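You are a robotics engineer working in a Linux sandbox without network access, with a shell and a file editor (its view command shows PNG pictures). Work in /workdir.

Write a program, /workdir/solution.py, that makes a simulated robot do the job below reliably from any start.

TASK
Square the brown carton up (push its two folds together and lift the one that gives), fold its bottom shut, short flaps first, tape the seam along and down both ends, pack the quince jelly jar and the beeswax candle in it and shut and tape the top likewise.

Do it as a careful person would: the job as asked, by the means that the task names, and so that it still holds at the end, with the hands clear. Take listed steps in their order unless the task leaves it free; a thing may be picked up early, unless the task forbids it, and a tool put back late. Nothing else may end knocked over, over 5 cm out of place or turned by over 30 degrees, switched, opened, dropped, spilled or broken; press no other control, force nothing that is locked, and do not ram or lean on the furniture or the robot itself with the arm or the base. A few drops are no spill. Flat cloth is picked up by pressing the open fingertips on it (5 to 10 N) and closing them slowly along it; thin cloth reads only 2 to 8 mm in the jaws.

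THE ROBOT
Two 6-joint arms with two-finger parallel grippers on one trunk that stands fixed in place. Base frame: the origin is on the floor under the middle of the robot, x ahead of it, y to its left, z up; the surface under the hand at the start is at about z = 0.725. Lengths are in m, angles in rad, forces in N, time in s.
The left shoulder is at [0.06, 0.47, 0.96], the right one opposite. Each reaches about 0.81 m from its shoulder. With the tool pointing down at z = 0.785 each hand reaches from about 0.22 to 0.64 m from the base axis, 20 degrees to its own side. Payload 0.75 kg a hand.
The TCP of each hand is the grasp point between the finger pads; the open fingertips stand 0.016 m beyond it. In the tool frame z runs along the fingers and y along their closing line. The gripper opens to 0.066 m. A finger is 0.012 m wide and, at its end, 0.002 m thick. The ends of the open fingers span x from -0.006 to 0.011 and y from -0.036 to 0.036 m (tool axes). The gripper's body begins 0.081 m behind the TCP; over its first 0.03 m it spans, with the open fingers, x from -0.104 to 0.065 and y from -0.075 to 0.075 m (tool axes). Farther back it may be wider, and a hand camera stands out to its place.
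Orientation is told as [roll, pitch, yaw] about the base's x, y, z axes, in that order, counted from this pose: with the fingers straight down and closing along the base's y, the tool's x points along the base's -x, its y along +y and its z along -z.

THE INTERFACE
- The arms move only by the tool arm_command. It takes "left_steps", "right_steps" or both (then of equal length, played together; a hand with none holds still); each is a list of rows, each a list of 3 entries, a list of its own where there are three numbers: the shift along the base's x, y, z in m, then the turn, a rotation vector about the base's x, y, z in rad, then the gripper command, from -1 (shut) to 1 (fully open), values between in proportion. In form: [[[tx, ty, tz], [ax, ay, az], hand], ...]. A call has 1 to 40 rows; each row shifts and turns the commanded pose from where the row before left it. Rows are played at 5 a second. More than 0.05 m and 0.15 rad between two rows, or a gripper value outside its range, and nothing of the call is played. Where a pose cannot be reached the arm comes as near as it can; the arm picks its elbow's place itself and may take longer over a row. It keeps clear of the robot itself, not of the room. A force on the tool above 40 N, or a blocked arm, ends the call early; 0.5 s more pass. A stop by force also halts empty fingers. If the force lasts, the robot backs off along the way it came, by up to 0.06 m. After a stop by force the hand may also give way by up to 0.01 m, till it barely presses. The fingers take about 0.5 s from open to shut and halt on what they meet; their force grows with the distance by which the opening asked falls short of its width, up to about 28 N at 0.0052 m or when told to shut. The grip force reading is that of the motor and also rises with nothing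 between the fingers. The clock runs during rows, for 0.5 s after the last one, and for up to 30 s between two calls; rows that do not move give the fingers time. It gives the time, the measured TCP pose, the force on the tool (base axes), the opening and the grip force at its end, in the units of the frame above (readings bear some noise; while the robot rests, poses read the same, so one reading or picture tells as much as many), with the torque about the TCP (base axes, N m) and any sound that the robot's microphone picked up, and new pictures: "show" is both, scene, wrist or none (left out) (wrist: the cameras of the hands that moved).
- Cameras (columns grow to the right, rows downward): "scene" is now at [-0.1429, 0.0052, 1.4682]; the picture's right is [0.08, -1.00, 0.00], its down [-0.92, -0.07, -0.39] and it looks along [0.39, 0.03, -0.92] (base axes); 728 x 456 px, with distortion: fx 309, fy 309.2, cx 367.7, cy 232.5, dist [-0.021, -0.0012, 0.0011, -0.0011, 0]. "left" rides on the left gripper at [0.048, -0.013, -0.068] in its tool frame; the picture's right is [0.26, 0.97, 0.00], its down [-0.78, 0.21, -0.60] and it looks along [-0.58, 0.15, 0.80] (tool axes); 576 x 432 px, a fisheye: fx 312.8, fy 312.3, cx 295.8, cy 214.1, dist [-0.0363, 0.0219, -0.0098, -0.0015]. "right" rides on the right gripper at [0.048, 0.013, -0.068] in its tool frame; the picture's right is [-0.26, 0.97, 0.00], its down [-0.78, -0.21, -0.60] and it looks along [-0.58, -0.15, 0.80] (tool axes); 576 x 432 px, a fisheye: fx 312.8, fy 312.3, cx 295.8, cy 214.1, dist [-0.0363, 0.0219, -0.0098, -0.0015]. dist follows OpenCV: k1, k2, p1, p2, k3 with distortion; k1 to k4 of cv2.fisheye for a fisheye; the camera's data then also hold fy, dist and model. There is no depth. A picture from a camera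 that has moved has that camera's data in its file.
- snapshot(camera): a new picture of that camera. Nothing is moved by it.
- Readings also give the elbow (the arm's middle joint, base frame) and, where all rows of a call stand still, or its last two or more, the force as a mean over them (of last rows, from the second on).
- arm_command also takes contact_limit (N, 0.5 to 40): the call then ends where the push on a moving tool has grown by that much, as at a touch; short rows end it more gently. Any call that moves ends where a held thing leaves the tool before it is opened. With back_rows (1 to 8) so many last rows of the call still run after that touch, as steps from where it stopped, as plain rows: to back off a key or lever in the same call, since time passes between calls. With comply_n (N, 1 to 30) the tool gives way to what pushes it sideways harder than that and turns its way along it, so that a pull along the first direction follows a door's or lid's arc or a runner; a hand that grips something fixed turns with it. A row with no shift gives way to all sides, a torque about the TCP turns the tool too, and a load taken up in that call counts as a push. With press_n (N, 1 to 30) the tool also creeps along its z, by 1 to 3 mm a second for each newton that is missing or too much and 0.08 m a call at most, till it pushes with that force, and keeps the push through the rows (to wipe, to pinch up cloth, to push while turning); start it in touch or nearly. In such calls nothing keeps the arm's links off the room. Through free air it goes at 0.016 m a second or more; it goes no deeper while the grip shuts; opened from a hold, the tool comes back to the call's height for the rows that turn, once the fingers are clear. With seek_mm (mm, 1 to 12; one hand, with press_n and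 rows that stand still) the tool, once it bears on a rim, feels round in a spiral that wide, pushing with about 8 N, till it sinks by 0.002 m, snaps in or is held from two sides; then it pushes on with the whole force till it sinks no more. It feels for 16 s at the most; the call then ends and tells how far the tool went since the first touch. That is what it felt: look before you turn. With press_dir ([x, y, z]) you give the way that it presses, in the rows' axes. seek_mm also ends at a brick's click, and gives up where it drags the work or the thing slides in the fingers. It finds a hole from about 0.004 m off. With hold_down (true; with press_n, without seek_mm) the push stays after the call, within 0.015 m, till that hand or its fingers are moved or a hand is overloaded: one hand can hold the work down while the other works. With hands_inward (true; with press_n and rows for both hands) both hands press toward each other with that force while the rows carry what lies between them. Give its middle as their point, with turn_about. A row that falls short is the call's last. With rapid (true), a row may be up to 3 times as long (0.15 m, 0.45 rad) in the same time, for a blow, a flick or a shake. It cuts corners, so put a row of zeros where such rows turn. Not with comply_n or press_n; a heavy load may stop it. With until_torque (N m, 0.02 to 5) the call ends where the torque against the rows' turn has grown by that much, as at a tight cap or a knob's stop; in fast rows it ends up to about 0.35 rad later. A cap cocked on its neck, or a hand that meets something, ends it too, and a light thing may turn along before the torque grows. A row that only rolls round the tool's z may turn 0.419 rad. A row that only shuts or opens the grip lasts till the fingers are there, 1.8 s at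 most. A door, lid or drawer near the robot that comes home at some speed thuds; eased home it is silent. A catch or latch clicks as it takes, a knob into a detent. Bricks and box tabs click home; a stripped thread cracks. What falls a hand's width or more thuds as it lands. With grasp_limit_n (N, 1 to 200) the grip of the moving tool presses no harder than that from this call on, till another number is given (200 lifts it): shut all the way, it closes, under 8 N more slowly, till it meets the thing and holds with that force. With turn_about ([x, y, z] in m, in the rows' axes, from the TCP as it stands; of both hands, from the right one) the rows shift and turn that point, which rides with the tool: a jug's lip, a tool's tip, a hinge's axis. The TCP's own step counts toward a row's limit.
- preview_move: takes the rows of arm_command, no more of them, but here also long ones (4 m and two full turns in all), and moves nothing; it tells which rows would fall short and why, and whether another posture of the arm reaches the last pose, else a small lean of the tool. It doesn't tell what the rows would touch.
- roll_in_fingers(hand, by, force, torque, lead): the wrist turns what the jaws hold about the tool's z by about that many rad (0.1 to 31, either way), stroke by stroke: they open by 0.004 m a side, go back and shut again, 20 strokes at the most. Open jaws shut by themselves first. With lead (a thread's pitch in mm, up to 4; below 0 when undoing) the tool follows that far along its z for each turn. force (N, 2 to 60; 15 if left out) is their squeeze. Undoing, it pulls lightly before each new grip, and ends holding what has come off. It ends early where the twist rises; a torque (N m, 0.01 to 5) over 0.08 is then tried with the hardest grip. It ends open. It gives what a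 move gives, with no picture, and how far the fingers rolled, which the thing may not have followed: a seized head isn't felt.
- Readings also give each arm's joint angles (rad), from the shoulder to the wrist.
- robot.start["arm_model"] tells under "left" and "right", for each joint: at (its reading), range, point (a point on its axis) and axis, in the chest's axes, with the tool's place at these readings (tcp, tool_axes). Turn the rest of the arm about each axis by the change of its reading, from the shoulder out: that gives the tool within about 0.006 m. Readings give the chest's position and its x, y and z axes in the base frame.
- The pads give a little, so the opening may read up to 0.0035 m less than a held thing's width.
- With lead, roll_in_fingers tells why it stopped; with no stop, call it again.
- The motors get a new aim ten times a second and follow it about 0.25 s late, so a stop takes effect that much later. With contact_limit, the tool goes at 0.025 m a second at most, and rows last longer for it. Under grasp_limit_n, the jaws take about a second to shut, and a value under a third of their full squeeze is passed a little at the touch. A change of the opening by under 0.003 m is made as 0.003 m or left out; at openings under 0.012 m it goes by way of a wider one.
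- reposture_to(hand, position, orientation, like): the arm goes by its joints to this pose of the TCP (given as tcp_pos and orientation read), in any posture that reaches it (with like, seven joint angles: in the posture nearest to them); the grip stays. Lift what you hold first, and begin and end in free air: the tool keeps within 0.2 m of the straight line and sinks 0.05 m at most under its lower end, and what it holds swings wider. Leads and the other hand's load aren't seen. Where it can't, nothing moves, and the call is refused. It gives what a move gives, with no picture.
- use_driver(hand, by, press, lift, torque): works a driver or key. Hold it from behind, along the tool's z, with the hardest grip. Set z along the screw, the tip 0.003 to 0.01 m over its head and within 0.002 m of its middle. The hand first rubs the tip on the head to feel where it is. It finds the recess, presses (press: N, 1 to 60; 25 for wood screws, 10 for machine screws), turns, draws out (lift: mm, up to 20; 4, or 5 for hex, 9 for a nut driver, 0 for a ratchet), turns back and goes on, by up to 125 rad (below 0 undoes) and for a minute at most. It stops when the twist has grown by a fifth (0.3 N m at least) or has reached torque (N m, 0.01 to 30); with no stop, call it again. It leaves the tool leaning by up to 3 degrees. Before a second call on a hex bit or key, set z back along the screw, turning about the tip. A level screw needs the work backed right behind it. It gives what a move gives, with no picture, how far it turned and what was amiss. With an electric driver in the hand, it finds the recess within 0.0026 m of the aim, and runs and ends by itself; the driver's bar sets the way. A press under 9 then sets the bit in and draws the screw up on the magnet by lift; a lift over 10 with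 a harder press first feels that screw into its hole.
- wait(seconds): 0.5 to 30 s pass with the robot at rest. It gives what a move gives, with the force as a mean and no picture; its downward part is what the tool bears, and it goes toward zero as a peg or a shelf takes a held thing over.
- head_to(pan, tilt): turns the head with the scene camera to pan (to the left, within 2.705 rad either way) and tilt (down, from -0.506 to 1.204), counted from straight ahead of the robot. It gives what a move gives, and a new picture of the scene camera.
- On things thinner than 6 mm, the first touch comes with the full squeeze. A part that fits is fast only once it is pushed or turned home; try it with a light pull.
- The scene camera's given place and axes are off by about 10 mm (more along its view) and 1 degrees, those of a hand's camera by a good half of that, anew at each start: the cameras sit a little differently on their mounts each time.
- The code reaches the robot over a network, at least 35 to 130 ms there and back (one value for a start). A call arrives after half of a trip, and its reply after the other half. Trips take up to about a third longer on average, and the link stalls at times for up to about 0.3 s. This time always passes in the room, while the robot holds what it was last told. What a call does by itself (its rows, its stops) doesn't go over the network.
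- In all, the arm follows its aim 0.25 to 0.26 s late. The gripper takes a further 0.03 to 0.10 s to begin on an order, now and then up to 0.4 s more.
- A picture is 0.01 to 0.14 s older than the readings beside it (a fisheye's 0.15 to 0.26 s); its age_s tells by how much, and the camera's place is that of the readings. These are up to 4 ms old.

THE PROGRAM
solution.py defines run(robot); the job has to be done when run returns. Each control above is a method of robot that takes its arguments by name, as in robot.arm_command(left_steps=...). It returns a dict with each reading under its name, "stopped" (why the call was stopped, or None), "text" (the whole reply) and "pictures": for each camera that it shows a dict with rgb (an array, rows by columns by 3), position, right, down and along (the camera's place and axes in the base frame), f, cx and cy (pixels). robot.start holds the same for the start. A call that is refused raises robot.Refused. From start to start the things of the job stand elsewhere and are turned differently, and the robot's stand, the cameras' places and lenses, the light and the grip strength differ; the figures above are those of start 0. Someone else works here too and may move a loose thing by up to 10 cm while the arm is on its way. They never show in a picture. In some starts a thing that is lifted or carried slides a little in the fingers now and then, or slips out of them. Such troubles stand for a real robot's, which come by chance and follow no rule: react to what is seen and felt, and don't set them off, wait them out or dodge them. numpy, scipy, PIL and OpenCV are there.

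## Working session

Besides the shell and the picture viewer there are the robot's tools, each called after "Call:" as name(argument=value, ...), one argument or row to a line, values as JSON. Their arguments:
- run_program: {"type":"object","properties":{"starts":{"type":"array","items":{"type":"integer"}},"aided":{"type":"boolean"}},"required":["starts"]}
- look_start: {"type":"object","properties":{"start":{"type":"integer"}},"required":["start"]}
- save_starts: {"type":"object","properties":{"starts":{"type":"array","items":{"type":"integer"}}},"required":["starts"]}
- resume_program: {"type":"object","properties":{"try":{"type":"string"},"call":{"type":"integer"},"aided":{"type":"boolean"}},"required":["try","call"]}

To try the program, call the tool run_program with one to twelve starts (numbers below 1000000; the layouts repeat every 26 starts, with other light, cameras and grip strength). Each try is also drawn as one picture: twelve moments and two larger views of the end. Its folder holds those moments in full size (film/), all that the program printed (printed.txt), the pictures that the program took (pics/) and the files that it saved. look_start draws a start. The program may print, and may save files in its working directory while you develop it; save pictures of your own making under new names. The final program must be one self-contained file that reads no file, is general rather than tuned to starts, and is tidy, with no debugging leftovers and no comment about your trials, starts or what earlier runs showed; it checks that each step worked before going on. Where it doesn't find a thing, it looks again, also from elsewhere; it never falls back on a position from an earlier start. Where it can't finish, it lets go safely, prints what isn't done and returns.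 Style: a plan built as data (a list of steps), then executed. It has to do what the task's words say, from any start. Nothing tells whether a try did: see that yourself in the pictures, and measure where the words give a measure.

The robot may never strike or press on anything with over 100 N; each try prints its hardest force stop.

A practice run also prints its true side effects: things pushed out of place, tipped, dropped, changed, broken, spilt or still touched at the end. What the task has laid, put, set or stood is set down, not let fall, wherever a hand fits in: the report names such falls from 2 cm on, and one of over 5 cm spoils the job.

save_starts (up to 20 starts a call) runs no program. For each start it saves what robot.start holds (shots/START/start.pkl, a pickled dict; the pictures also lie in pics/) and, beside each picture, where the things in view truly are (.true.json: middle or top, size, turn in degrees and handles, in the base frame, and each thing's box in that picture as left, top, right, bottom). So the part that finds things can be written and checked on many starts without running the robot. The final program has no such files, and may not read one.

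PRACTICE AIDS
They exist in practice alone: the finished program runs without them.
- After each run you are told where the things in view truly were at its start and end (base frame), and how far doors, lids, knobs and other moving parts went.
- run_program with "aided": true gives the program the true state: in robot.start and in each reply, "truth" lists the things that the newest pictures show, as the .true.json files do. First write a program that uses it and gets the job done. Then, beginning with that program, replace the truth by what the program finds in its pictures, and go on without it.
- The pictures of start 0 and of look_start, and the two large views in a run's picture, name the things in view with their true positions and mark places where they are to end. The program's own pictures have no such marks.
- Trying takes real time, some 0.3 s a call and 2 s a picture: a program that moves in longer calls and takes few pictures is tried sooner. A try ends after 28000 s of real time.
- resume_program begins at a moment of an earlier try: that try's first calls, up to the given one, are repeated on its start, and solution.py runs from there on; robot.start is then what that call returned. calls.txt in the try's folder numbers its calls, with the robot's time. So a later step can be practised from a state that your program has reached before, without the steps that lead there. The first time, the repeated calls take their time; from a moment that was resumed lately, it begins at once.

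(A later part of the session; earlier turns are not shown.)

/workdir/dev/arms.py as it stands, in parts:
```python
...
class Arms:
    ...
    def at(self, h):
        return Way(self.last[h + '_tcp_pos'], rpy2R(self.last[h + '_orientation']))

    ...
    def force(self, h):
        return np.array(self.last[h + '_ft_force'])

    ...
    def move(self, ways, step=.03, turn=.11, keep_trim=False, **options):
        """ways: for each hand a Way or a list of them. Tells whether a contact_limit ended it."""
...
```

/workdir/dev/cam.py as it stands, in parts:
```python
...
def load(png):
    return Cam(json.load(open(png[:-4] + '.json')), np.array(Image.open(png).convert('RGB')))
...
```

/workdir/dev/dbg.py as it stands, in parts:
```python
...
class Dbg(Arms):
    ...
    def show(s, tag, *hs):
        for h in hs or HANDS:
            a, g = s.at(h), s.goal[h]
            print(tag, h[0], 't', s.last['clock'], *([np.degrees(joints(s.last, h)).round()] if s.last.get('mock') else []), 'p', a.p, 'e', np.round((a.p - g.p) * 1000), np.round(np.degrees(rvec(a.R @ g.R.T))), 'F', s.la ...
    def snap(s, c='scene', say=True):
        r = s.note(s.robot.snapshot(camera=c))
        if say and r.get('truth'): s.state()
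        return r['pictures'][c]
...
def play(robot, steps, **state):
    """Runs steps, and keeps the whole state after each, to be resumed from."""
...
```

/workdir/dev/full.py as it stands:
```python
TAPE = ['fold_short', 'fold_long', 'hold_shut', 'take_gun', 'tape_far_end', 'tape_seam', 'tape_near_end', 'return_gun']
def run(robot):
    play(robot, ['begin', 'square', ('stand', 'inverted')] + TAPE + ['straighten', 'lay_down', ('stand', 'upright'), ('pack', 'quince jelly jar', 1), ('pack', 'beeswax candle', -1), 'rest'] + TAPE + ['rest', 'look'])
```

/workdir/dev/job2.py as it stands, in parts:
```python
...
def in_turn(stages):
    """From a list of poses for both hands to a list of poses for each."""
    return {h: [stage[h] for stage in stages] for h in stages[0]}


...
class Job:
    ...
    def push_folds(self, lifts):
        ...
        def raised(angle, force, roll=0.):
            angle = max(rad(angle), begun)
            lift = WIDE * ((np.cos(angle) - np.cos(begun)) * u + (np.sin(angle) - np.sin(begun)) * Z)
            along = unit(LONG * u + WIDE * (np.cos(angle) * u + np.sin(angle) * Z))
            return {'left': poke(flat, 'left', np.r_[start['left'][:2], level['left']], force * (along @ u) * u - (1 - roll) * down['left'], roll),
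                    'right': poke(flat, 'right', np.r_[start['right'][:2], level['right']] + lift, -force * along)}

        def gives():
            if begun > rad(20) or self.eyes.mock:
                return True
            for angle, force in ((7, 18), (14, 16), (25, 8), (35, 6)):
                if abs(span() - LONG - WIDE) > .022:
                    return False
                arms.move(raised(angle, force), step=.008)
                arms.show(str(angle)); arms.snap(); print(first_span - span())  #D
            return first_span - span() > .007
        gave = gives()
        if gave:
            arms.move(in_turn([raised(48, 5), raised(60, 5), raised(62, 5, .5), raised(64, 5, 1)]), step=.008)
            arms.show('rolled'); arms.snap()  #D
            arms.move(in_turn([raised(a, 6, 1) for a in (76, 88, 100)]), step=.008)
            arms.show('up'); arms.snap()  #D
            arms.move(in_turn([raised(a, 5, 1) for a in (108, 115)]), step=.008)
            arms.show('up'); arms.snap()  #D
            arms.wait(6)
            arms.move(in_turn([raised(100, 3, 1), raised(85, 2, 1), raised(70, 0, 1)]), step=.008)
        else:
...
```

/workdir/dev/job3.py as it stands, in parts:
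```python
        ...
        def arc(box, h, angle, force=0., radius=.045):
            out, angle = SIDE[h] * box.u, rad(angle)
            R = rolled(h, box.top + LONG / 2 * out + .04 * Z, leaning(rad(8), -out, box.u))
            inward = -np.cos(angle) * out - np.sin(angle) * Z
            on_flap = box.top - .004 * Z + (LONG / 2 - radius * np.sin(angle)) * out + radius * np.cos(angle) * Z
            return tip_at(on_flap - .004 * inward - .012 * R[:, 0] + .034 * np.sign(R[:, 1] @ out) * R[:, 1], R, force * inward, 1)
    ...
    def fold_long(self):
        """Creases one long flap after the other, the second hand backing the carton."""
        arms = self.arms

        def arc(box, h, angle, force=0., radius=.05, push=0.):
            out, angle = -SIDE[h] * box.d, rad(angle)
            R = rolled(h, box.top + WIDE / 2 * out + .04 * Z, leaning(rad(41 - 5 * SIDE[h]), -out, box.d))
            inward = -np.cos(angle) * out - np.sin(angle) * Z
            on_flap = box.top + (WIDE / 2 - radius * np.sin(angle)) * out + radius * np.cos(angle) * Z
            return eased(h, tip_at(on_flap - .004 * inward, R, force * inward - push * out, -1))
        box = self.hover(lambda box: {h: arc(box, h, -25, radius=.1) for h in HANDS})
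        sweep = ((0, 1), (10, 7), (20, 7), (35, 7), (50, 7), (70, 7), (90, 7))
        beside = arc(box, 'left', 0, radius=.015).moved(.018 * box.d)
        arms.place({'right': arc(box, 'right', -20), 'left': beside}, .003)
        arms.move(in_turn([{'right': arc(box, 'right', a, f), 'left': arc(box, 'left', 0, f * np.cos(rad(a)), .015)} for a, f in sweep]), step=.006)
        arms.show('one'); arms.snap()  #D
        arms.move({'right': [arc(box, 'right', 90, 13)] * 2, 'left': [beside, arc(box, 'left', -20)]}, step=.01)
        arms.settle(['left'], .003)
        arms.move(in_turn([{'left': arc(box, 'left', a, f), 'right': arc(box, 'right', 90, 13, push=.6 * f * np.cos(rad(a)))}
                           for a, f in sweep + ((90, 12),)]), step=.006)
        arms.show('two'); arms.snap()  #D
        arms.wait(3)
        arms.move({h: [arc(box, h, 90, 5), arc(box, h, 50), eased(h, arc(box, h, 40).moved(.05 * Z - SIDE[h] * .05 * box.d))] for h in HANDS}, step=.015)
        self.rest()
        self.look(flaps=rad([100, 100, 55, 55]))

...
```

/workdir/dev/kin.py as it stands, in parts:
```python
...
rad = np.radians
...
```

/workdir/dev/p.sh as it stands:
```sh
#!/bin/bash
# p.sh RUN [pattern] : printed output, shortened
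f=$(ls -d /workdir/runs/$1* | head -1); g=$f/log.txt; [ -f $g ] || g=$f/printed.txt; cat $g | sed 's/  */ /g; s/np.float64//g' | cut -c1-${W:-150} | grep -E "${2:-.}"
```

Call:
run_program(
  starts=[4,9,2],
  aided=true,
)

```text
start 4: the program ran to its end; ended at 150 s after 91 calls; force stops 0; side effects: none; picture: runs/077_start4/film.png
truly, at the start (base frame, m): brown carton middle [0.389, 0.033, 0.727], turned -124.0 degrees; quince jelly jar middle [0.434, 0.303, 0.763], turned -93.0 degrees; brown carton inside top [0.352, 0.058, 0.793], turned -124.0 degrees; beeswax candle middle [0.344, 0.308, 0.76], turned -3.0 degrees; brown carton back wall middle [0.315, -0.074, 0.735], turned to 178.0 degrees (shut 90.0, open 0.0); brown carton left wall middle [0.409, 0.062, 0.733], turned to 2.0 degrees (shut 90.0, open 0.0); brown carton back bottom flap middle [0.246, -0.027, 0.735], turned to 0.0 degrees (shut 90.0, open 0.0); brown carton back top flap middle [0.384, -0.122, 0.735], turned to 0.0 degrees (shut 90.0, open 0.0); brown carton front bottom flap middle [0.32, 0.08, 0.727], turned to 0.0 degrees (shut 90.0, open 0.0); brown carton front top flap middle [0.458, -0.015, 0.727], turned to 0.0 degrees (shut 90.0, open 0.0); brown carton left bottom flap middle [0.343, 0.107, 0.733], turned to 0.0 degrees (shut 90.0, open 0.0); brown carton left top flap middle [0.474, 0.017, 0.733], turned to 0.0 degrees (shut 90.0, open 0.0); gift tray middle [0.389, 0.306, 0.732], turned -93.0 degrees; green tape gun middle [0.381, -0.32, 0.754], turned 25.0 degrees; carton leaflet middle [0.741, -0.002, 0.858], turned -86.0 degrees
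truly, at the end (base frame, m): brown carton middle [0.355, -0.111, 0.841], turned -37.0 degrees; quince jelly jar middle [0.434, 0.303, 0.763], turned -93.0 degrees; brown carton inside top [0.396, -0.058, 0.886], turned -37.0 degrees; beeswax candle middle [0.344, 0.308, 0.76], turned -3.0 degrees; green tape gun middle [0.381, -0.32, 0.754], turned 25.0 degrees; gift tray middle [0.389, 0.306, 0.732], turned -93.0 degrees; brown carton front bottom flap middle [0.356, -0.11, 0.925], turned to 0.9 degrees (shut 90.0, open 0.0); brown carton right bottom flap middle [0.45, -0.099, 0.88], turned to 103.6 degrees (shut 90.0, open 0.0); brown carton right wall middle [0.476, -0.118, 0.841], turned to 90.9 degrees (shut 90.0, open 0.0); brown carton front top flap middle [0.355, -0.111, 0.758], turned to 0.4 degrees (shut 90.0, open 0.0); brown carton right top flap middle [0.476, -0.118, 0.762], turned to -0.0 degrees (shut 90.0, open 0.0); brown carton left bottom flap middle [0.34, -0.014, 0.881], turned to 103.4 degrees (shut 90.0, open 0.0); brown carton back bottom flap middle [0.434, -0.003, 0.925], turned to 0.0 degrees (shut 90.0, open 0.0); brown carton left wall middle [0.314, 0.005, 0.841], turned to 90.9 degrees (shut 90.0, open 0.0); brown carton back wall middle [0.434, -0.003, 0.841], turned to 89.1 degrees (shut 90.0, open 0.0)
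truly, parts that move: brown carton back wall turns from 90 (shut) to 0 (open) degrees: 178 at the start, 48.7 to 178 on the way, 89.1 at the end; brown carton left wall turns from 90 (shut) to 0 (open) degrees: 2 at the start, 2 to 131.3 on the way, 90.9 at the end; brown carton back bottom flap turns from 90 (shut) to 0 (open) degrees: 0 at the start, 0 to 0 on the way, 0 at the end; brown carton back top flap turns from 90 (shut) to 0 (open) degrees: 0 at the start, 0 to 1.8 on the way, 1.5 at the end; brown carton front bottom flap turns from 90 (shut) to 0 (open) degrees: 0 at the start, 0 to 0.9 on the way, 0.9 at the end; brown carton front top flap turns from 90 (shut) to 0 (open) degrees: 0 at the start, 0 to 2.9 on the way, 0.4 at the end; brown carton left bottom flap turns from 90 (shut) to 0 (open) degrees: 0 at the start, -2.4 to 172 on the way, 103.4 at the end; brown carton left top flap turns from 90 (shut) to 0 (open) degrees: 0 at the start, 0 to 0 on the way, 0 at the end
>> try 0.0015 0.007 78.0

start 9: the program ran to its end; ended at 229 s after 165 calls; force stops 0; side effects: none; picture: runs/077_start9/film.png
truly, at the start (base frame, m): brown carton middle [0.401, 0.061, 0.727], turned -56.0 degrees; quince jelly jar middle [0.434, 0.303, 0.763], turned -82.0 degrees; brown carton inside top [0.364, 0.037, 0.793], turned -56.0 degrees; beeswax candle middle [0.345, 0.29, 0.76], turned 8.0 degrees; gift tray middle [0.389, 0.296, 0.732], turned -82.0 degrees; brown carton front bottom flap middle [0.331, 0.015, 0.727], turned to 0.0 degrees (shut 90.0, open 0.0); brown carton left bottom flap middle [0.315, 0.046, 0.733], turned to 0.0 degrees (shut 90.0, open 0.0); brown carton back bottom flap middle [0.403, -0.093,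 0.735], turned to 0.0 degrees (shut 90.0, open 0.0); brown carton left wall middle [0.381, 0.091, 0.733], turned to 2.0 degrees (shut 90.0, open 0.0); brown carton back wall middle [0.473, -0.047, 0.735], turned to 178.0 degrees (shut 90.0, open 0.0); brown carton left top flap middle [0.448, 0.135, 0.733], turned to 0.0 degrees (shut 90.0, open 0.0); brown carton front top flap middle [0.47, 0.108, 0.727], turned to 0.0 degrees (shut 90.0, open 0.0); brown carton back top flap middle [0.543, 0.0, 0.735], turned to 0.0 degrees (shut 90.0, open 0.0); green tape gun middle [0.384, -0.358, 0.754], turned -14.0 degrees
truly, at the end (base frame, m): brown carton middle [0.355, -0.108, 0.841], turned -36.0 degrees; quince jelly jar middle [0.434, 0.303, 0.763], turned -82.0 degrees; brown carton inside top [0.394, -0.054, 0.886], turned -36.0 degrees; beeswax candle middle [0.345, 0.29, 0.76], turned 8.0 degrees; green tape gun middle [0.384, -0.358, 0.754], turned -14.0 degrees; gift tray middle [0.389, 0.296, 0.732], turned -82.0 degrees; brown carton front bottom flap middle [0.355, -0.108, 0.925], turned to 0.6 degrees (shut 90.0, open 0.0); brown carton right bottom flap middle [0.451, -0.095, 0.88], turned to 103.5 degrees (shut 90.0, open 0.0); brown carton right wall middle [0.477, -0.114, 0.841], turned to 89.4 degrees (shut 90.0, open 0.0); brown carton front top flap middle [0.356, -0.108, 0.758], turned to 1.3 degrees (shut 90.0, open 0.0); brown carton right top flap middle [0.477, -0.114, 0.762], turned to 0.2 degrees (shut 90.0, open 0.0); brown carton left bottom flap middle [0.338, -0.014, 0.881], turned to 103.2 degrees (shut 90.0, open 0.0); brown carton back bottom flap middle [0.434, 0.0, 0.925], turned to 0.1 degrees (shut 90.0, open 0.0); brown carton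 left wall middle [0.312, 0.005, 0.841], turned to 89.4 degrees (shut 90.0, open 0.0); brown carton back wall middle [0.434, 0.0, 0.841], turned to 90.6 degrees (shut 90.0, open 0.0)
truly, parts that move: brown carton front bottom flap turns from 90 (shut) to 0 (open) degrees: 0 at the start, 0 to 0.6 on the way, 0.6 at the end; brown carton left bottom flap turns from 90 (shut) to 0 (open) degrees: 0 at the start, -5 to 172 on the way, 103.2 at the end; brown carton back bottom flap turns from 90 (shut) to 0 (open) degrees: 0 at the start, 0 to 0.1 on the way, 0.1 at the end; brown carton left wall turns from 90 (shut) to 0 (open) degrees: 2 at the start, 2 to 130.1 on the way, 89.4 at the end; brown carton back wall turns from 90 (shut) to 0 (open) degrees: 178 at the start, 49.9 to 178 on the way, 90.6 at the end; brown carton left top flap turns from 90 (shut) to 0 (open) degrees: 0 at the start, -0.3 to 0 on the way, -0 at the end; brown carton front top flap turns from 90 (shut) to 0 (open) degrees: 0 at the start, 0 to 2.6 on the way, 1.3 at the end; brown carton back top flap turns from 90 (shut) to 0 (open) degrees: 0 at the start, 0 to 3.8 on the way, 1.4 at the end
>> try 0.0015 0.007 2.0
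>> try 0.001 0.006 2.0
>> try 0.0015 0.0085 81.0

start 2: the program ran to its end; ended at 150 s after 94 calls; force stops 0; side effects: none; picture: runs/077_start2/film.png
truly, at the start (base frame, m): brown carton middle [0.407, 0.024, 0.727], turned -120.0 degrees; quince jelly jar middle [0.427, 0.318, 0.763], turned -79.0 degrees; brown carton inside top [0.368, 0.046, 0.793], turned -120.0 degrees; beeswax candle middle [0.339, 0.301, 0.76], turned 11.0 degrees; gift tray middle [0.383, 0.31, 0.732], turned -79.0 degrees; brown carton back bottom flap middle [0.27, -0.047, 0.735], turned to 0.0 degrees (shut 90.0, open 0.0); brown carton back wall middle [0.343, -0.089, 0.735], turned to 178.0 degrees (shut 90.0, open 0.0); brown carton front bottom flap middle [0.334, 0.066, 0.727], turned to 0.0 degrees (shut 90.0, open 0.0); brown carton left bottom flap middle [0.355, 0.094, 0.733], turned to 0.0 degrees (shut 90.0, open 0.0); brown carton left wall middle [0.425, 0.055, 0.733], turned to 2.0 degrees (shut 90.0, open 0.0); brown carton back top flap middle [0.416, -0.13, 0.735], turned to 0.0 degrees (shut 90.0, open 0.0); brown carton front top flap middle [0.48, -0.017, 0.727], turned to 0.0 degrees (shut 90.0, open 0.0); brown carton left top flap middle [0.494, 0.015, 0.733], turned to 0.0 degrees (shut 90.0, open 0.0)
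truly, at the end (base frame, m): brown carton middle [0.358, -0.1, 0.841], turned -35.0 degrees; quince jelly jar middle [0.427, 0.318, 0.763], turned -79.0 degrees; brown carton inside top [0.397, -0.046, 0.886], turned -35.0 degrees; beeswax candle middle [0.339, 0.301, 0.76], turned 11.0 degrees; green tape gun middle [0.349, -0.37, 0.754], turned -12.0 degrees; gift tray middle [0.383, 0.31, 0.732], turned -79.0 degrees; brown carton front bottom flap middle [0.358, -0.101, 0.925], turned to -1.4 degrees (shut 90.0, open 0.0); brown carton right bottom flap middle [0.46, -0.089, 0.874], turned to 115.8 degrees (shut 90.0, open 0.0); brown carton right wall middle [0.483, -0.107, 0.841], turned to 86.7 degrees (shut 90.0, open 0.0); brown carton front top flap middle [0.359, -0.1, 0.758], turned to 1.4 degrees (shut 90.0, open 0.0); brown carton right top flap middle [0.483, -0.107, 0.762], turned to -0.0 degrees (shut 90.0, open 0.0); brown carton left bottom flap middle [0.341, -0.007, 0.874], turned to 115.9 degrees (shut 90.0, open 0.0); brown carton back bottom flap middle [0.442, 0.005, 0.925], turned to -1.5 degrees (shut 90.0, open 0.0); brown carton left wall middle [0.317, 0.011, 0.841], turned to 86.7 degrees (shut 90.0, open 0.0); brown carton back wall middle [0.442, 0.004, 0.841], turned to 93.3 degrees (shut 90.0, open 0.0)
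truly, parts that move: brown carton back bottom flap turns from 90 (shut) to 0 (open) degrees: 0 at the start, -1.5 to 0 on the way, -1.5 at the end; brown carton back wall turns from 90 (shut) to 0 (open) degrees: 178 at the start, 56.3 to 178 on the way, 93.3 at the end; brown carton front bottom flap turns from 90 (shut) to 0 (open) degrees: 0 at the start, -1.5 to 0.4 on the way, -1.4 at the end; brown carton left bottom flap turns from 90 (shut) to 0 (open) degrees: 0 at the start, -0.8 to 172 on the way, 115.9 at the end; brown carton left wall turns from 90 (shut) to 0 (open) degrees: 2 at the start, 2 to 123.7 on the way, 86.7 at the end; brown carton back top flap turns from 90 (shut) to 0 (open) degrees: 0 at the start, -0.8 to 1.5 on the way, 1.3 at the end; brown carton front top flap turns from 90 (shut) to 0 (open) degrees: 0 at the start, 0 to 2.6 on the way, 1.4 at the end; brown carton left top flap turns from 90 (shut) to 0 (open) degrees: 0 at the start, 0 to 0 on the way, 0 at the end
>> try 0.0015 0.007 70.0
```

```bash
cd /workdir/dev; ./p.sh 077_start9 | sed '/STEP stand/q' | grep -E "pressed|^(7|14) [lr]|TRUE|EXC|'left" | sed 's/b\[.*ton//; s/ op .*//; s/ t [0-9.]* p/ p/' | grep -A9 "'left" | grep -v '^--' | head -30;  ./mk.sh model.py truth.py job1.py job2.py job3.py job4.py job5.py full.py
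```

```text
{'left': (0.7220786300532668), 'right': (0.7336849378874065)}
pressed l p [0.451 0.132 0.734] e [ 2. 0. -1.] [ 0. -0. 0.] F [-3.2, 7.1, 0.8]
pressed r p [ 0.449 -0.178 0.76 ] e [-1. 1. 1.] [-0. 0. 0.] F [-0.9, -7.2, 2.1]
7 l p [0.451 0.131 0.735] e [ 0. -2. -1.] [ 0. -0. -1.] F [-2.0, 18.7, 0.7]
7 r p [ 0.451 -0.178 0.765] e [ 2. -1. -5.] [-0. 0. 0.] F [1.1, -16.0, -1.8]
 TRUE wall 4  [0.45, 0.023, 0.727] y-89.0 t0
14 l p [0.452 0.131 0.734] e [ 1. -1. -1.] [ 0. -0. -1.] F [-1.4, 15.1, 2.4]
14 r p [ 0.45 -0.176 0.782] e [ 2. -1. -4.] [-0. 0. 0.] F [1.3, -13.5, -0.9]
 TRUE wall 11  [0.45, 0.024, 0.727] y-90.0 t0
 TRUE wall 15  [0.451, 0.023, 0.732] y-89.0 t2
{'left': (0.7206817989592683), 'right': (0.7331097153935727)}
pressed l p [0.482 0.145 0.733] e [ 1. 1. -1.] [0. 0. 0.] F [-1.1, 7.7, 5.3]
pressed r p [ 0.42 -0.158 0.759] e [-2. 4. 1.] [-0. 0. 0.] F [-3.2, -6.6, 2.5]
7 l p [0.483 0.144 0.733] e [ 0. -1. -1.] [ 0. 0. -1.] F [0.1, 16.6, 3.1]
7 r p [ 0.422 -0.158 0.764] e [ 1. -1. -6.] [-1. 0. 0.] F [-3.7, -15.7, -2.6]
 TRUE wall 4  [0.463, 0.039, 0.727] y-101.0 t0
14 l p [0.483 0.144 0.733] e [ 1. -1. -1.] [ 0. 0. -0.] F [-1.5, 16.2, 3.9]
14 r p [ 0.423 -0.156 0.78 ] e [ 2. -1. -5.] [-0. -0. 0.] F [-2.2, -14.5, -1.1]
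 TRUE wall 11  [0.464, 0.039, 0.727] y-101.0 t0
 TRUE wall 16  [0.464, 0.039, 0.731] y-101.0 t2
{'left': (0.7205872320913064), 'right': (0.7357300296705618)}
pressed l p [0.507 0.166 0.734] e [ 1. -1. 0.] [-0. 0. 0.] F [-2.6, 7.6, 4.9]
pressed r p [ 0.426 -0.132 0.762] e [4. 0. 1.] [-0. -0. -0.] F [-3.5, -7.4, 0.6]
7 l p [0.509 0.166 0.735] e [ 3. -0. 1.] [ 0. 0. -0.] F [1.6, 18.8, 6.7]
7 r p [ 0.43 -0.131 0.768] e [ 4. 0. -4.] [-1. -0. 0.] F [-5.4, -20.0, 0.2]
 TRUE wall 5  [0.48, 0.064, 0.727] y-105.0 t0
14 l p [0.509 0.166 0.735] e [3. 0. 1.] [ 0. 0. -0.] F [0.9, 17.7, 6.4]
14 r p [ 0.431 -0.129 0.782] e [ 4. -1. -6.] [-0. -0. 0.] F [-4.9, -16.0, 0.0]
 TRUE wall 11  [0.48, 0.064, 0.727] y-105.0 t0
 TRUE wall 22  [0.481, 0.063, 0.727] y-105.0 t0
```

Call:
run_program(
  starts=[15,7],
  aided=true,
)

```text
start 15: the program ran to its end; ended at 387 s after 268 calls; force stops 0; side effects: gift carton front bottom is still touched; gift tape gun is still touched; picture: runs/078_start15/film.png
truly, at the start (base frame, m): brown carton middle [0.408, 0.034, 0.727], turned -114.0 degrees; quince jelly jar middle [0.443, 0.326, 0.763], turned -83.0 degrees; brown carton inside top [0.367, 0.052, 0.793], turned -114.0 degrees; beeswax candle middle [0.354, 0.314, 0.76], turned 7.0 degrees; gift tray middle [0.399, 0.32, 0.732], turned -83.0 degrees; brown carton left bottom flap middle [0.349, 0.099, 0.733], turned to 0.0 degrees (shut 90.0, open 0.0); brown carton back bottom flap middle [0.278, -0.051, 0.735], turned to 0.0 degrees (shut 90.0, open 0.0); brown carton back wall middle [0.355, -0.085, 0.735], turned to 178.0 degrees (shut 90.0, open 0.0); brown carton front bottom flap middle [0.331, 0.068, 0.727], turned to 0.0 degrees (shut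 90.0, open 0.0); brown carton left wall middle [0.422, 0.066, 0.733], turned to 2.0 degrees (shut 90.0, open 0.0); brown carton back top flap middle [0.432, -0.119, 0.735], turned to 0.0 degrees (shut 90.0, open 0.0); brown carton left top flap middle [0.495, 0.033, 0.733], turned to 0.0 degrees (shut 90.0, open 0.0); brown carton front top flap middle [0.484, 0.0, 0.727], turned to 0.0 degrees (shut 90.0, open 0.0)
truly, at the end (base frame, m): brown carton middle [0.32, -0.127, 0.841], turned -31.0 degrees; quince jelly jar middle [0.443, 0.326, 0.763], turned -83.0 degrees; beeswax candle middle [0.354, 0.314, 0.76], turned 7.0 degrees; brown carton left bottom flap middle [0.294, -0.031, 0.881], turned to 103.4 degrees (shut 90.0, open 0.0); brown carton front bottom flap middle [0.337, -0.099, 0.892], turned to 90.9 degrees (shut 90.0, open 0.0); brown carton left wall middle [0.266, -0.016, 0.841], turned to 92.3 degrees (shut 90.0, open 0.0); brown carton back bottom flap middle [0.384, -0.012, 0.925], turned to 3.6 degrees (shut 90.0, open 0.0); green tape gun middle [0.508, -0.19, 1.027], turned 156.0 degrees; brown carton back wall middle [0.385, -0.01, 0.841], turned to 87.7 degrees (shut 90.0, open 0.0); brown carton right bottom flap middle [0.412, -0.106, 0.879], turned to 106.3 degrees (shut 90.0, open 0.0); brown carton left top flap middle [0.266, -0.016, 0.762], turned to 0.2 degrees (shut 90.0, open 0.0); brown carton right wall middle [0.44, -0.122, 0.841], turned to 92.3 degrees (shut 90.0, open 0.0); brown carton front top flap middle [0.32, -0.127, 0.758], turned to 1.1 degrees (shut 90.0, open 0.0); brown carton back top flap middle [0.385, -0.011, 0.758], turned to 0.4 degrees (shut 90.0, open 0.0); carton leaflet middle [0.776, -0.03, 0.858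], turned -71.0 degrees; gift tray middle [0.399, 0.32, 0.732], turned -83.0 degrees
truly, parts that move: brown carton left bottom flap turns from 90 (shut) to 0 (open) degrees: 0 at the start, -0.3 to 172 on the way, 103.4 at the end; brown carton back bottom flap turns from 90 (shut) to 0 (open) degrees: 0 at the start, 0 to 3.6 on the way, 3.6 at the end; brown carton back wall turns from 90 (shut) to 0 (open) degrees: 178 at the start, 45 to 178 on the way, 87.7 at the end; brown carton front bottom flap turns from 90 (shut) to 0 (open) degrees: 0 at the start, 0 to 91.4 on the way, 90.9 at the end; brown carton left wall turns from 90 (shut) to 0 (open) degrees: 2 at the start, 2 to 135 on the way, 92.3 at the end; brown carton back top flap turns from 90 (shut) to 0 (open) degrees: 0 at the start, -1.6 to 2.6 on the way, 0.4 at the end; brown carton left top flap turns from 90 (shut) to 0 (open) degrees: 0 at the start, 0 to 0.2 on the way, 0.2 at the end; brown carton front top flap turns from 90 (shut) to 0 (open) degrees: 0 at the start, -1.2 to 4.2 on the way, 1.1 at the end
>> try 0.0015 0.007 2.0
>> try 0.001 0.006 8.0
>> try 0.0015 0.0085 78.0
EXC Trouble('the tape would not stick') at play:308 tape_far_end:862 lay:856

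start 7: the program ran to its end; ended at 936 s after 617 calls; force stops 0; side effects: none; picture: runs/078_start7/film.png
truly, at the start (base frame, m): brown carton middle [0.4, 0.05, 0.727], turned -94.0 degrees; quince jelly jar middle [0.427, 0.293, 0.763], turned -106.0 degrees; brown carton inside top [0.355, 0.053, 0.793], turned -94.0 degrees; beeswax candle middle [0.341, 0.319, 0.76], turned -16.0 degrees; brown carton back bottom flap middle [0.307, -0.074, 0.735], turned to 0.0 degrees (shut 90.0, open 0.0); brown carton front bottom flap middle [0.316, 0.056, 0.727], turned to 0.0 degrees (shut 90.0, open 0.0); brown carton left bottom flap middle [0.322, 0.091, 0.733], turned to 0.0 degrees (shut 90.0, open 0.0); brown carton back wall middle [0.391, -0.079, 0.735], turned to 178.0 degrees (shut 90.0, open 0.0); brown carton left wall middle [0.402, 0.085, 0.733], turned to 2.0 degrees (shut 90.0, open 0.0); gift tray middle [0.384, 0.306, 0.732], turned -106.0 degrees; brown carton back top flap middle [0.475, -0.085, 0.735], turned to 0.0 degrees (shut 90.0, open 0.0); brown carton front top flap middle [0.483, 0.045, 0.727], turned to 0.0 degrees (shut 90.0, open 0.0); brown carton left top flap middle [0.482, 0.08, 0.733], turned to 0.0 degrees (shut 90.0, open 0.0); green tape gun middle [0.345, -0.382, 0.754], turned 6.0 degrees
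truly, at the end (base frame, m): brown carton middle [0.464, 0.004, 0.777], turned -36.0 degrees; quince jelly jar middle [0.441, -0.023, 0.762], turned -52.0 degrees; beeswax candle middle [0.399, -0.083, 0.759], turned 23.0 degrees; green tape gun middle [0.343, -0.394, 0.754], turned 3.0 degrees; gift tray middle [0.384, 0.307, 0.732], turned -106.0 degrees; brown carton back wall middle [0.387, -0.105, 0.777], turned to 90.5 degrees (shut 90.0, open 0.0); brown carton back top flap middle [0.406, -0.078, 0.827], turned to 91.1 degrees (shut 90.0, open 0.0); brown carton right top flap middle [0.482, -0.091, 0.816], turned to 103.5 degrees (shut 90.0, open 0.0); brown carton right wall middle [0.508, -0.11, 0.777], turned to 89.5 degrees (shut 90.0, open 0.0); brown carton back bottom flap middle [0.406, -0.078, 0.727], turned to 90.9 degrees (shut 90.0, open 0.0); brown carton right bottom flap middle [0.481, -0.091, 0.737], turned to 100.7 degrees (shut 90.0, open 0.0); brown carton front top flap middle [0.445, -0.023, 0.827], turned to 91.4 degrees (shut 90.0, open 0.0); brown carton left top flap middle [0.369, -0.009, 0.815], turned to 106.2 degrees (shut 90.0, open 0.0)
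truly, parts that move: brown carton back bottom flap turns from 90 (shut) to 0 (open) degrees: 0 at the start, 0 to 92 on the way, 90.9 at the end; brown carton front bottom flap turns from 90 (shut) to 0 (open) degrees: 0 at the start, 0 to 92.2 on the way, 90.6 at the end; brown carton left bottom flap turns from 90 (shut) to 0 (open) degrees: 0 at the start, 0 to 172 on the way, 100.7 at the end; brown carton back wall turns from 90 (shut) to 0 (open) degrees: 178 at the start, 45 to 178 on the way, 90.5 at the end; brown carton left wall turns from 90 (shut) to 0 (open) degrees: 2 at the start, 2 to 135 on the way, 89.5 at the end; brown carton back top flap turns from 90 (shut) to 0 (open) degrees: 0 at the start, -1 to 91.7 on the way, 91.1 at the end; brown carton front top flap turns from 90 (shut) to 0 (open) degrees: 0 at the start, -3.7 to 91.5 on the way, 91.4 at the end; brown carton left top flap turns from 90 (shut) to 0 (open) degrees: 0 at the start, -0.1 to 172 on the way, 106.2 at the end
>> try 0.0015 0.007 2.0
>> try 0.001 0.006 2.0
>> try 0.0015 0.0085 4.0
>> try 0.003 0.007 82.0
```

```bash
cd /workdir/dev; for s in 15 7; do echo == $s; ./p.sh 078_start$s | sed '/STEP stand/q' | grep -E "^ TRUE|^[0-9]+ r|^0\.0|^-0\.0|rolled r|'left|>>" | sed 's/b\[.*ton//; s/ t [0-9.]* p/ p/; s/op .*//' | tail -n +3 | tr '\n' '|' | sed "s/|{/\n{/g; s/TRUE wall/w/g; s/\[0\.[0-9]*, -*0\.[0-9]*, 0\.[0-9]*\]//g; s/p \[[^]]*\]//g; s/\(0\.[0-9]\{4\}\)[0-9]*/\1/g; s/\] \[[^]]*\]/]/g; s/y-[0-9.]*//g; s/  */ /g" | cut -c1-520; echo; done; ./p.sh 078_start15 | sed -n '/STEP fold_long/,/STEP take_gun/p' | cut -c1-140
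```

```text
== 15
 w 2 t0| w 2 t0
{'left': (0.7306), 'right': (0.7314)}|7 r e [ 3. 1. -4.] F [-0.3, -19.6, -1.1] | w 5 t0|0.0016|14 r e [ 3. -1. -5.] F [0.5, -14.3, -1.4] | w 12 t0|0.0028|25 r e [ 4. -5. -5.] F [0.0, -10.7, -0.9] | w 16 t3|0.0038|35 r e [ 10. -13. -5.] F [1.2, -9.9, 0.1] | w 16 t6|0.0034| w 2 t0|>> try 0.0015 0.007 2.0| w 2 t0| w 2 t0| w 2 t0
{'left': (0.7301), 'right': (0.7312)}|7 r e [5. 1. 0.] F [0.7, -19.7, 0.1] | w 6 t0|0.0017|14 r e [ 7. -0. -3.] F [1.1, -17.1, 0.4] | w 12 t0|0.0029|25 r e [ 7. -4. -3.] F [1.5, -7.7, -2.5] | w 20 t1|0.0052|35 r e [ 12. -11. -3.] F [0.2, -8.4, -0.8] | w 21 t4|0.0051| w 8 t0|>> try 0.001 0.006 8.0| w 8 t0
{'left': (0.7306), 'right': (0.7364)}|7 r e [ 5. -1. 1.] F [-1.3, -20.7, 1.8] | w 6 t0|0.0010|14 r e [ 8. -2. -3.] F [2.5, -15.8, -0.1] | w 10 t0|0.0016|25 r e [ 8. -5. -3.] F [1.4, -7.9, -0.7] | w 20 t0|0.0048|35 r e [10. -9. -4.] F [1.2, -7.6, -0.9] | w 29 t0|0.0091|rolled r e [13. -7. 4.] F [-1.1, -7.8, 6.5] | w 62 t2| w 112 t0| w 135 t5| w 78 t0|>> try 0.0015 0.0085 78.0|

== 7
 w 2 t0| w 2 t0
{'left': (0.7263), 'right': (0.7333)}|7 r e [ 2. -0. -5.] F [0.2, -18.2, -1.3] | w 2 t1|0.0017|14 r e [ 3. -2. -5.] F [-1.0, -17.0, -1.0] | w 2 t4|0.0017|25 r e [ 6. -8. -6.] F [-0.3, -9.5, -1.9] | w 2 t7|0.0015|35 r e [ 9. -13. -5.] F [0.6, -10.1, -0.5] | w 5 t10|0.0012| w 2 t0|>> try 0.0015 0.007 2.0| w 2 t0| w 2 t0| w 2 t0
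{'left': (0.7255), 'right': (0.7325)}|7 r e [ 1. -0. -6.] F [-2.8, -16.8, -2.3] | w 4 t0|0.0011|14 r e [ 3. -1. -6.] F [-2.5, -14.2, -0.9] | w 10 t0|0.0025|25 r e [ 5. -6. -6.] F [-0.4, -8.8, -1.5] | w 16 t2|0.0036|35 r e [ 8. -11. -5.] F [-1.7, -10.5, -1.1] | w 16 t6|0.0036| w 2 t0|>> try 0.001 0.006 2.0| w 2 t0
{'left': (0.7258), 'right': (0.7351)}|7 r e [ 7. 1. -0.] F [-3.8, -20.2, -0.2] | w 6 t0|0.0016|14 r e [ 7. -0. -4.] F [-1.7, -14.6, -0.9] | w 11 t0|0.0022|25 r e [ 8. -5. -4.] F [-0.1, -9.1, -1.1] | w 17 t2|0.0034|35 r e [ 14. -12. -6.] F [-1.5, -11.0, -0.8] | w 19 t4|0.0041| w 4 t4|>> try 0.0015 0.0085 4.0| w 4 t4| w 2 t0| w 2 t0
{'left': (0.7277), 'right': (0.7335)}|7 r e [ 1. -0. -8.] F [-2.2, -17.2, -1.5] | w 4 t0|0.0007|14 r e [ 1. -2. -8.] F [-1.5, -13.6, -1.3] | w 10 t0|0.0013|25 r e [ 1. -5. -8.] F [-0.2, -7.7, -1.0] | w 21 t0|0.0045|35 r e [ 4. -6. -6.] F [-1.4, -7.7, 1.2] | w 32 t0|0.0100|rolled r e [ 7. -3. 0.] F [-3.3, -7.5, 6.9] | w 66 t3| w 111 t3| w 135 t5| w 82 t0|>> try 0.003 0.007 82.0|

==== STEP fold_long t 211.4
 TRUE wall 87 b[114 114 1 0] t[0 0 1 1] ton [0.355, -0.102, 0.841] y-36.0 t90
 carton inverted [ 0.397 -0.051 0.841] yaw -36.1 angle 86.8 [114. 114. 1. 0.]
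one l t 224.2 p [0.446 0.013 0.915] e [-0. 1. -3.] [0. 1. 1.] F [1.5, -0.1, -1.1] op 0.0
one r t 224.2 p [ 0.38 -0.071 0.902] e [-2. -1. -7.] [-1. 0. -0.] F [0.1, -0.6, 8.3] op 0.0
 TRUE wall 87 b[103 103 91 0] t[0 ? 1 1] ton [0.35, -0.1, 0.841] y-39.0 t90
two l t 232.5 p [0.453 0.004 0.913] e [41. 33. 6.] [ 0. -1. 4.] F [5.2, 13.0, 18.5] op 0.0
two r t 232.5 p [ 0.379 -0.072 0.901] e [-3. -3. -8.] [-1. 0. -0.] F [-6.8, -8.0, 21.5] op 0.0
 TRUE wall 87 b[104 103 91 4] t[0 ? 3 -1] ton [0.349, -0.102, 0.841] y-39.0 t90
 TRUE wall 87 b[103 103 53 4] t[? 0 2 ?] ton [0.318, -0.137, 0.841] y-34.0 t90
 carton inverted [ 0.357 -0.084 0.841] yaw -33.5 angle 87.1 [103. 103. 53. 4.]
==== STEP hold_shut t 245.2
 TRUE wall 87 b[103 103 53 4] t[0 0 2 -1] ton [0.318, -0.137, 0.841] y-34.0 t90
 carton inverted [ 0.357 -0.084 0.841] yaw -33.5 angle 87.1 [103. 103. 53. 4.]
hold l t 262.7 p [ 0.297 -0.044 0.913] e [-4. 2. 0.] [1. 1. 0.] F [-0.3, -1.6, 9.4] op 0.0365
 TRUE wall 87 b[103 103 91 4] t[0 0 -1 3] ton [0.32, -0.13, 0.842] y-34.0 t90
 carton inverted [ 0.36 -0.077 0.842] yaw -34.0 angle 86.9 [103. 103. 91. 4.]
==== STEP take_gun t 263.9
```

```bash
cd /workdir/dev; ./p.sh 078_start7 'STEP|^press|^rolled [ 0-9-]|whole|gun seen' | sed 's/==== STEP //; s/ op 0.0[0-9]*//; s/ gun seen True off//' | tr '\n' '|' | cut -c1-3800
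```

```text
begin t 0.0|square t 11.8|pressed l t 43.5 p [0.467 0.123 0.739] e [ 1. 0. -0.] [ 0. -0. -0.] F [-2.5, 7.3, 1.6]|pressed r t 43.5 p [ 0.435 -0.185 0.76 ] e [1. 1. 1.] [-0. -0. 0.] F [-2.9, -7.9, 2.3]|pressed l t 81.7 p [0.493 0.15 0.739] e [ 4. 2. -0.] [-0. -0. 0.] F [-1.9, 8.6, 3.4]|pressed r t 81.7 p [ 0.435 -0.155 0.759] e [-1. 4. 1.] [-0. 0. 0.] F [-2.8, -8.0, 2.3]|pressed l t 103.6 p [0.5 0.18 0.738] e [ 3. 0. -1.] [-0. -0. 0.] F [-2.3, 8.1, 2.9]|pressed r t 103.6 p [ 0.451 -0.127 0.762] e [4. 1. 2.] [-0. -0. 0.] F [-3.9, -8.7, 2.0]|pressed l t 140.3 p [0.506 0.188 0.741] e [ 2. -1. -0.] [ 0. -0. -0.] F [-2.0, 8.4, 2.4]|pressed r t 140.3 p [ 0.441 -0.115 0.759] e [-1. 2. 0.] [-0. 0. 0.] F [-3.6, -6.2, 3.2]|stand inverted t 169.1|fold_short t 211.3|fold_long t 244.2|hold_shut t 274.5|take_gun t 293.4| [ 6. 6. -19.] [-0. 8.7 -0.5]|tape_far_end t 323.0| [2. 0. 4.] [ 0. -0.8 -0. ]|press -100 -3 -40 F -7 -4 tr|press -99 -2 -39 F -7 -3 tr|press -98 -2 -39 F -9 -4 tr| [ 4. 24. -3.] [0. 0.9 7. ]|rolled -119 -4 -6 F -5 -5 trrr|tape_seam t 346.1| [ -2. -13. 3.] [-0.1 -0.8 -3.8]|press -92 2 12 F -2 3 r| [-0. -1. 2.] [-0. -0.7 -0.2]|rolled -41 4 12 F -1 1 rrrr| [ 1. -2. -0.] [ 0. 0. -0.8]|press -50 2 11 F -1 2 rrrr| [-1. -0. 1.] [-0. -0.3 -0. ]|rolled 60 3 12 F -1 -1 rrrrrrrrrr| [-1. -7. 2.] [-0. -0.6 -1.8]|press 50 1 10 F 1 2 rrrrrrrrrrr|press 51 1 7 F 1 2 rrrrrrrrrrr|press 51 0 6 F -0 4 rrrrrrrrrrr| [ 1. 12. 2.] [-0. -0.5 3.6]|rolled 94 1 12 F -3 0 rrrrrrrrrrrrrr|tape_near_end t 411.4| [ -0. -12. 2.] [-0. -0.4 -3.3]|press 100 2 -8 F 8 -4 rrrrrrrrrrrrrrr|press 99 1 -9 F 8 -4 rrrrrrrrrrrrrrr|press 98 0 -9 F 10 -3 rrrrrrrrrrrrrrr| [ -4. -22. 3.] [ 0. -0.8 -6.1]|rolled 111 -1 -43 F 7 -3 rrrrrrrrrrrrrrrr|whole True|return_gun t 450.8| [-3. 1. 13.] [ 0.3 -3.2 0.8]|straighten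 t 482.5|lay_down t 508.7|stand upright t 538.1|pack quince jelly jar 1 t 574.5|pack beeswax candle -1 t 603.3|rest t 636.3|fold_short t 646.1|fold_long t 679.2|hold_shut t 710.7|take_gun t 727.2| [ 4. 7. -22.] [-0. 9.5 -0.4]|tape_far_end t 756.8| [1. 0. 6.] [ 0. -1.6 0.2]|press -102 -1 -48 F -8 -4 rrrrrrrrrrrrrrrrsr|press -100 -0 -47 F -7 -5 rrrrrrrrrrrrrrrrsr|press -99 -0 -46 F -8 -5 rrrrrrrrrrrrrrrrsr| [ 3. 22. -4.] [0.1 1.3 6.3]|rolled -114 -6 2 F -6 -2 rrrrrrrrrrrrrrrrsrsrrrr|tape_seam t 781.9| [ -1. -14. 4.] [-0.1 -1.1 -3.9]|press -92 4 11 F -0 3 | [-1. -2. 3.] [-0. -0.7 -0.7]|rolled -42 5 12 F -2 1 rrr| [ 1. 1. -1.] [0. 0.2 0.2]|press -50 3 12 F -0 1 rrr| [-1. -2. 5.] [-0. -1.4 -0.6]|rolled 58 4 12 F -2 -0 rrrrrrrrr| [ 0. -3. 2.] [-0. -0.5 -0.8]|press 53 1 13 F 0 2 rrrrrrrrr| [ 0. 4. -1.] [0. 0.2 1.3]|rolled 109 5 4 F -2 -4 rrrrrrrrrr| [-1. -3. -2.] [ 0. 0.5 -1.1]|press 44 3 8 F 1 3 rrrrrrrrrrsr|press 44 4 4 F 2 4 rrrrrrrrrrsr|press 43 3 2 F 2 3 rrrrrrrrrrsr| [ 1. 18. 2.] [-0. -0.5 5.2]|rolled 93 3 12 F -2 4 rrrrrrrrrrsrrrr|tape_near_end t 861.6| [ -2. -18. -1.] [ 0. 0.4 -5.2]|press 97 1 -10 F 7 -5 rrrrrrrrrrsrrrrr|press 97 2 -11 F 8 -4 rrrrrrrrrrsrrrrr|press 96 2 -10 F 9 -5 rrrrrrrrrrsrrrrr| [ -3. -21. 1.] [ 0. -0.2 -5.9]|rolled 106 -2 -42 F 7 -2 rrrrrrrrrrsrrrrrr|whole False|return_gun t 899.7| [-5. 2. 16.] [ 0.4 -4.3 1. ]|rest t 931.9|look t 934.5|
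```

```bash
cd /workdir/dev; grep -E ' (2[2-4][0-9]\.[0-9]) s' ../runs/078_start15/calls.txt | tr '\n' ';'; python3 - <<'E'
import pickle, numpy as np
L=pickle.load(open('../runs/078_start15/log.pkl','rb'))
for i,(n,kw,r) in enumerate(L):
    if 222<r.get('clock',0)<240 and n=='arm_command': print(i,r['clock'],r['left_tcp_pos'],r['left_ft_force'],len(kw.get('left_steps',[])), r['right_tcp_pos'])
E
ls ../runs/078_start15/pics | grep -E '^1[5-9].*scene.png' | tr '\n' ' '
```

```text
157 224.2 s arm_command;158 224.3 s snapshot;159 226.4 s arm_command;160 227.2 s arm_command;161 232.5 s arm_command;162 232.6 s snapshot;163 236.2 s wait;164 239.0 s arm_command;165 239.8 s arm_command;166 244.0 s arm_command;167 244.1 s snapshot;168 245.2 s wait;157 224.2 [0.4464, 0.013, 0.9149] [1.5, -0.1, -1.1] 20 [0.3798, -0.0706, 0.902]
159 226.4 [0.4587, 0.0252, 0.9427] [5.6, -2.5, 0.4] 6 [0.3803, -0.0701, 0.9016]
160 227.2 [0.4558, 0.0249, 0.9485] [5.1, -3.3, 0.1] 1 [0.3803, -0.0701, 0.9016]
161 232.5 [0.4532, 0.0036, 0.913] [5.2, 13.0, 18.5] 23 [0.3791, -0.0722, 0.9013]
164 239.0 [0.4585, 0.0248, 0.9927] [2.5, -1.7, -0.4] 11 [0.3373, -0.1234, 0.996]
165 239.8 [0.4586, 0.0248, 0.9937] [1.0, -1.0, -0.7] 1 [0.3372, -0.1236, 0.9957]
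153_scene.png 157_scene.png 159_scene.png 164_scene.png 167_scene.png 173_scene.png 177_scene.png 182_scene.png 186_scene.png 192_scene.png 194_scene.png 196_scene.png 
```

```bash
cd /workdir/dev; cat mont.py | head -20; P=../runs/078_start15/pics; python3 mont.py $P/159_scene.png $P/164_scene.png -c 2 -s 2.2 -k 230,130,530,380
```

```text
import sys
from PIL import Image, ImageDraw
def mont(files, cols=3, scale=1.0, out='/workdir/v/a.png', crop=None, rot=False):
    ims=[Image.open(f).convert('RGB') for f in files]
    if rot: ims=[i.rotate(180) if 'scene' not in f else i for i,f in zip(ims,files)]
    if crop: ims=[i.crop(crop) for i in ims]
    ims=[i.resize((int(i.width*scale),int(i.height*scale)),Image.LANCZOS) for i in ims]
    w=max(i.width for i in ims); h=max(i.height for i in ims)
    W=Image.new('RGB',(w*min(cols,len(ims)),h*((len(ims)+cols-1)//cols)))
    for k,(i,f) in enumerate(zip(ims,files)):
        ImageDraw.Draw(i).text((3,3),f.split('/')[-1],fill=(0,255,255))
        W.paste(i,((k%cols)*w,(k//cols)*h))
    W.save(out)
if __name__=='__main__':
    import argparse
    a=argparse.ArgumentParser(); a.add_argument('files',nargs='+'); a.add_argument('-c',type=int,default=3); a.add_argument('-s',type=float,default=1); a.add_argument('-o',default='/workdir/v/a.png'); a.add_argument('-k'); a.add_argument('-r',action='store_true')
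    a=a.parse_args(); mont(a.files,a.c,a.s,a.o,tuple(map(int,a.k.split(','))) if a.k else None,a.r)
```

View /workdir/v/a.png

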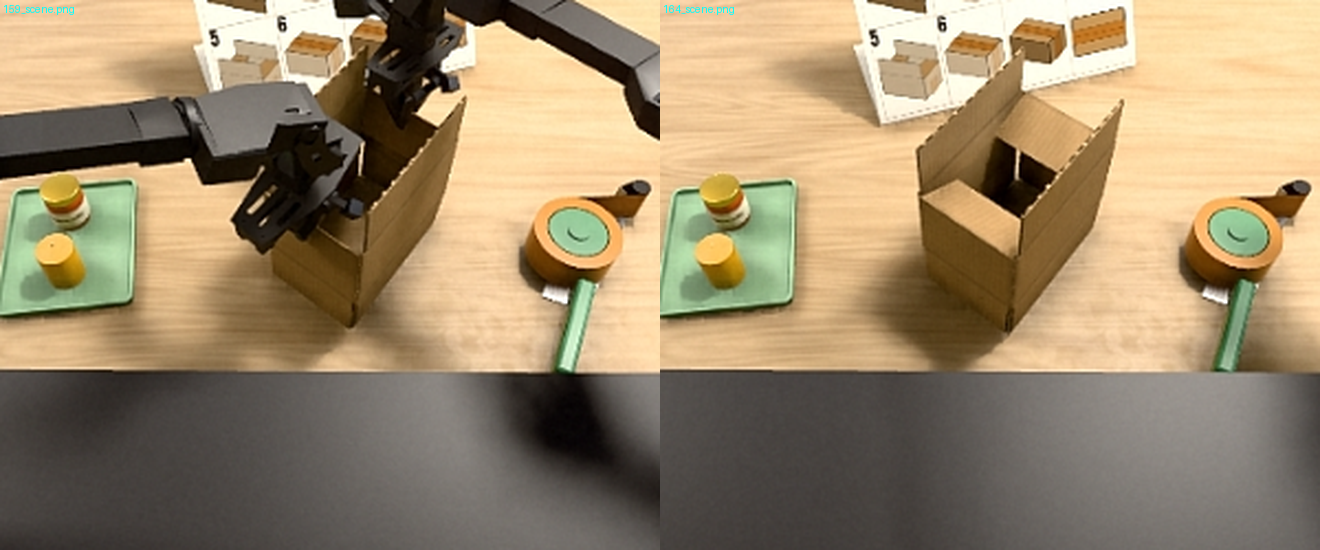

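```bash
cd /workdir/dev; P=../runs/078_start15/pics; python3 mont.py $P/173_scene.png $P/177_scene.png -c 2 -s 2.2 -k 250,110,520,320
```

```text
(no output)
```

View /workdir/v/a.png

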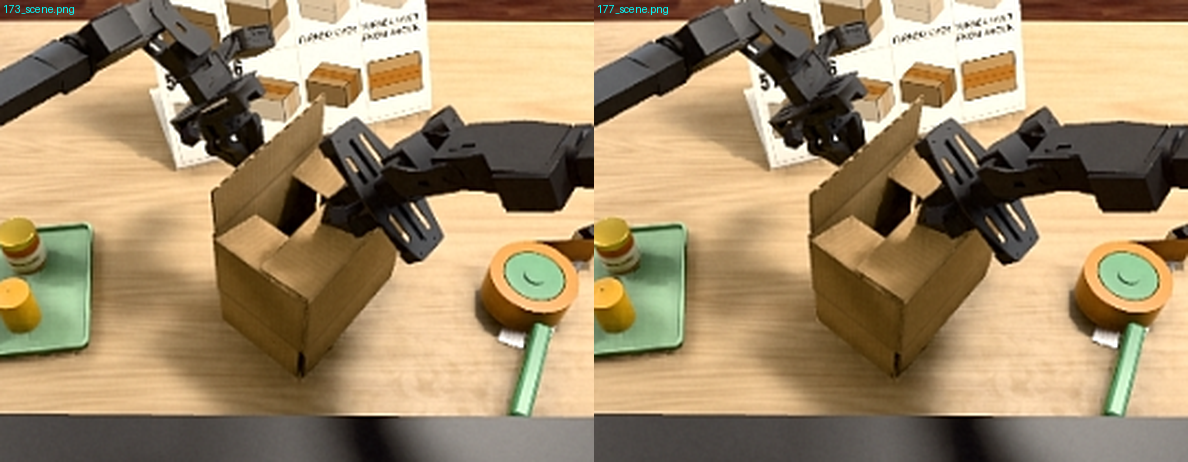

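```bash
cd /workdir/dev; python3 - <<'E'
s=open('job2.py').read()
s=s.replace("((7, 18), (14, 16), (25, 8), (35, 6))","((7, 18), (14, 17), (25, 15), (35, 11))")
s=s.replace("[raised(48, 5), raised(60, 5), raised(62, 5, .5), raised(64, 5, 1)]","[raised(48, 7), raised(60, 6), raised(62, 6, .5), raised(64, 6, 1)]")
open('job2.py','w').write(s)
s=open('job3.py').read()
old=s[s.index("        arms.move(in_turn([{'left': arc(box, 'left', a, f), 'right': arc(box, 'right', 90, 13, push"):s.index("        arms.show('two')")]
new='''        for a, f in sweep + ((90, 12),):
            arms.move({'left': arc(box, 'left', a, f), 'right': arc(box, 'right', 90, 13, push=.6 * f * np.cos(rad(a)))}, step=.006)
            v = arms.at('left').tip - box.top; print('sw', a, np.round([v @ box.u, v @ box.d, v[2]], 3), arms.force('left')); arms.snap()
            if a in (10, 35): arms.snap('left')
'''
open('t_job3.py','w').write(s.replace(old,new))
E
python3 res.py 078_start15 fold_short; cat > r1.py <<'E'
def run(robot):
    play(robot, ['fold_long'])
E
./mk.sh ord.py model.py truth.py job1.py job2.py t_job3.py job4.py job5.py r1.py
```

```text
try 078_start15 call 150 t 211.4
```

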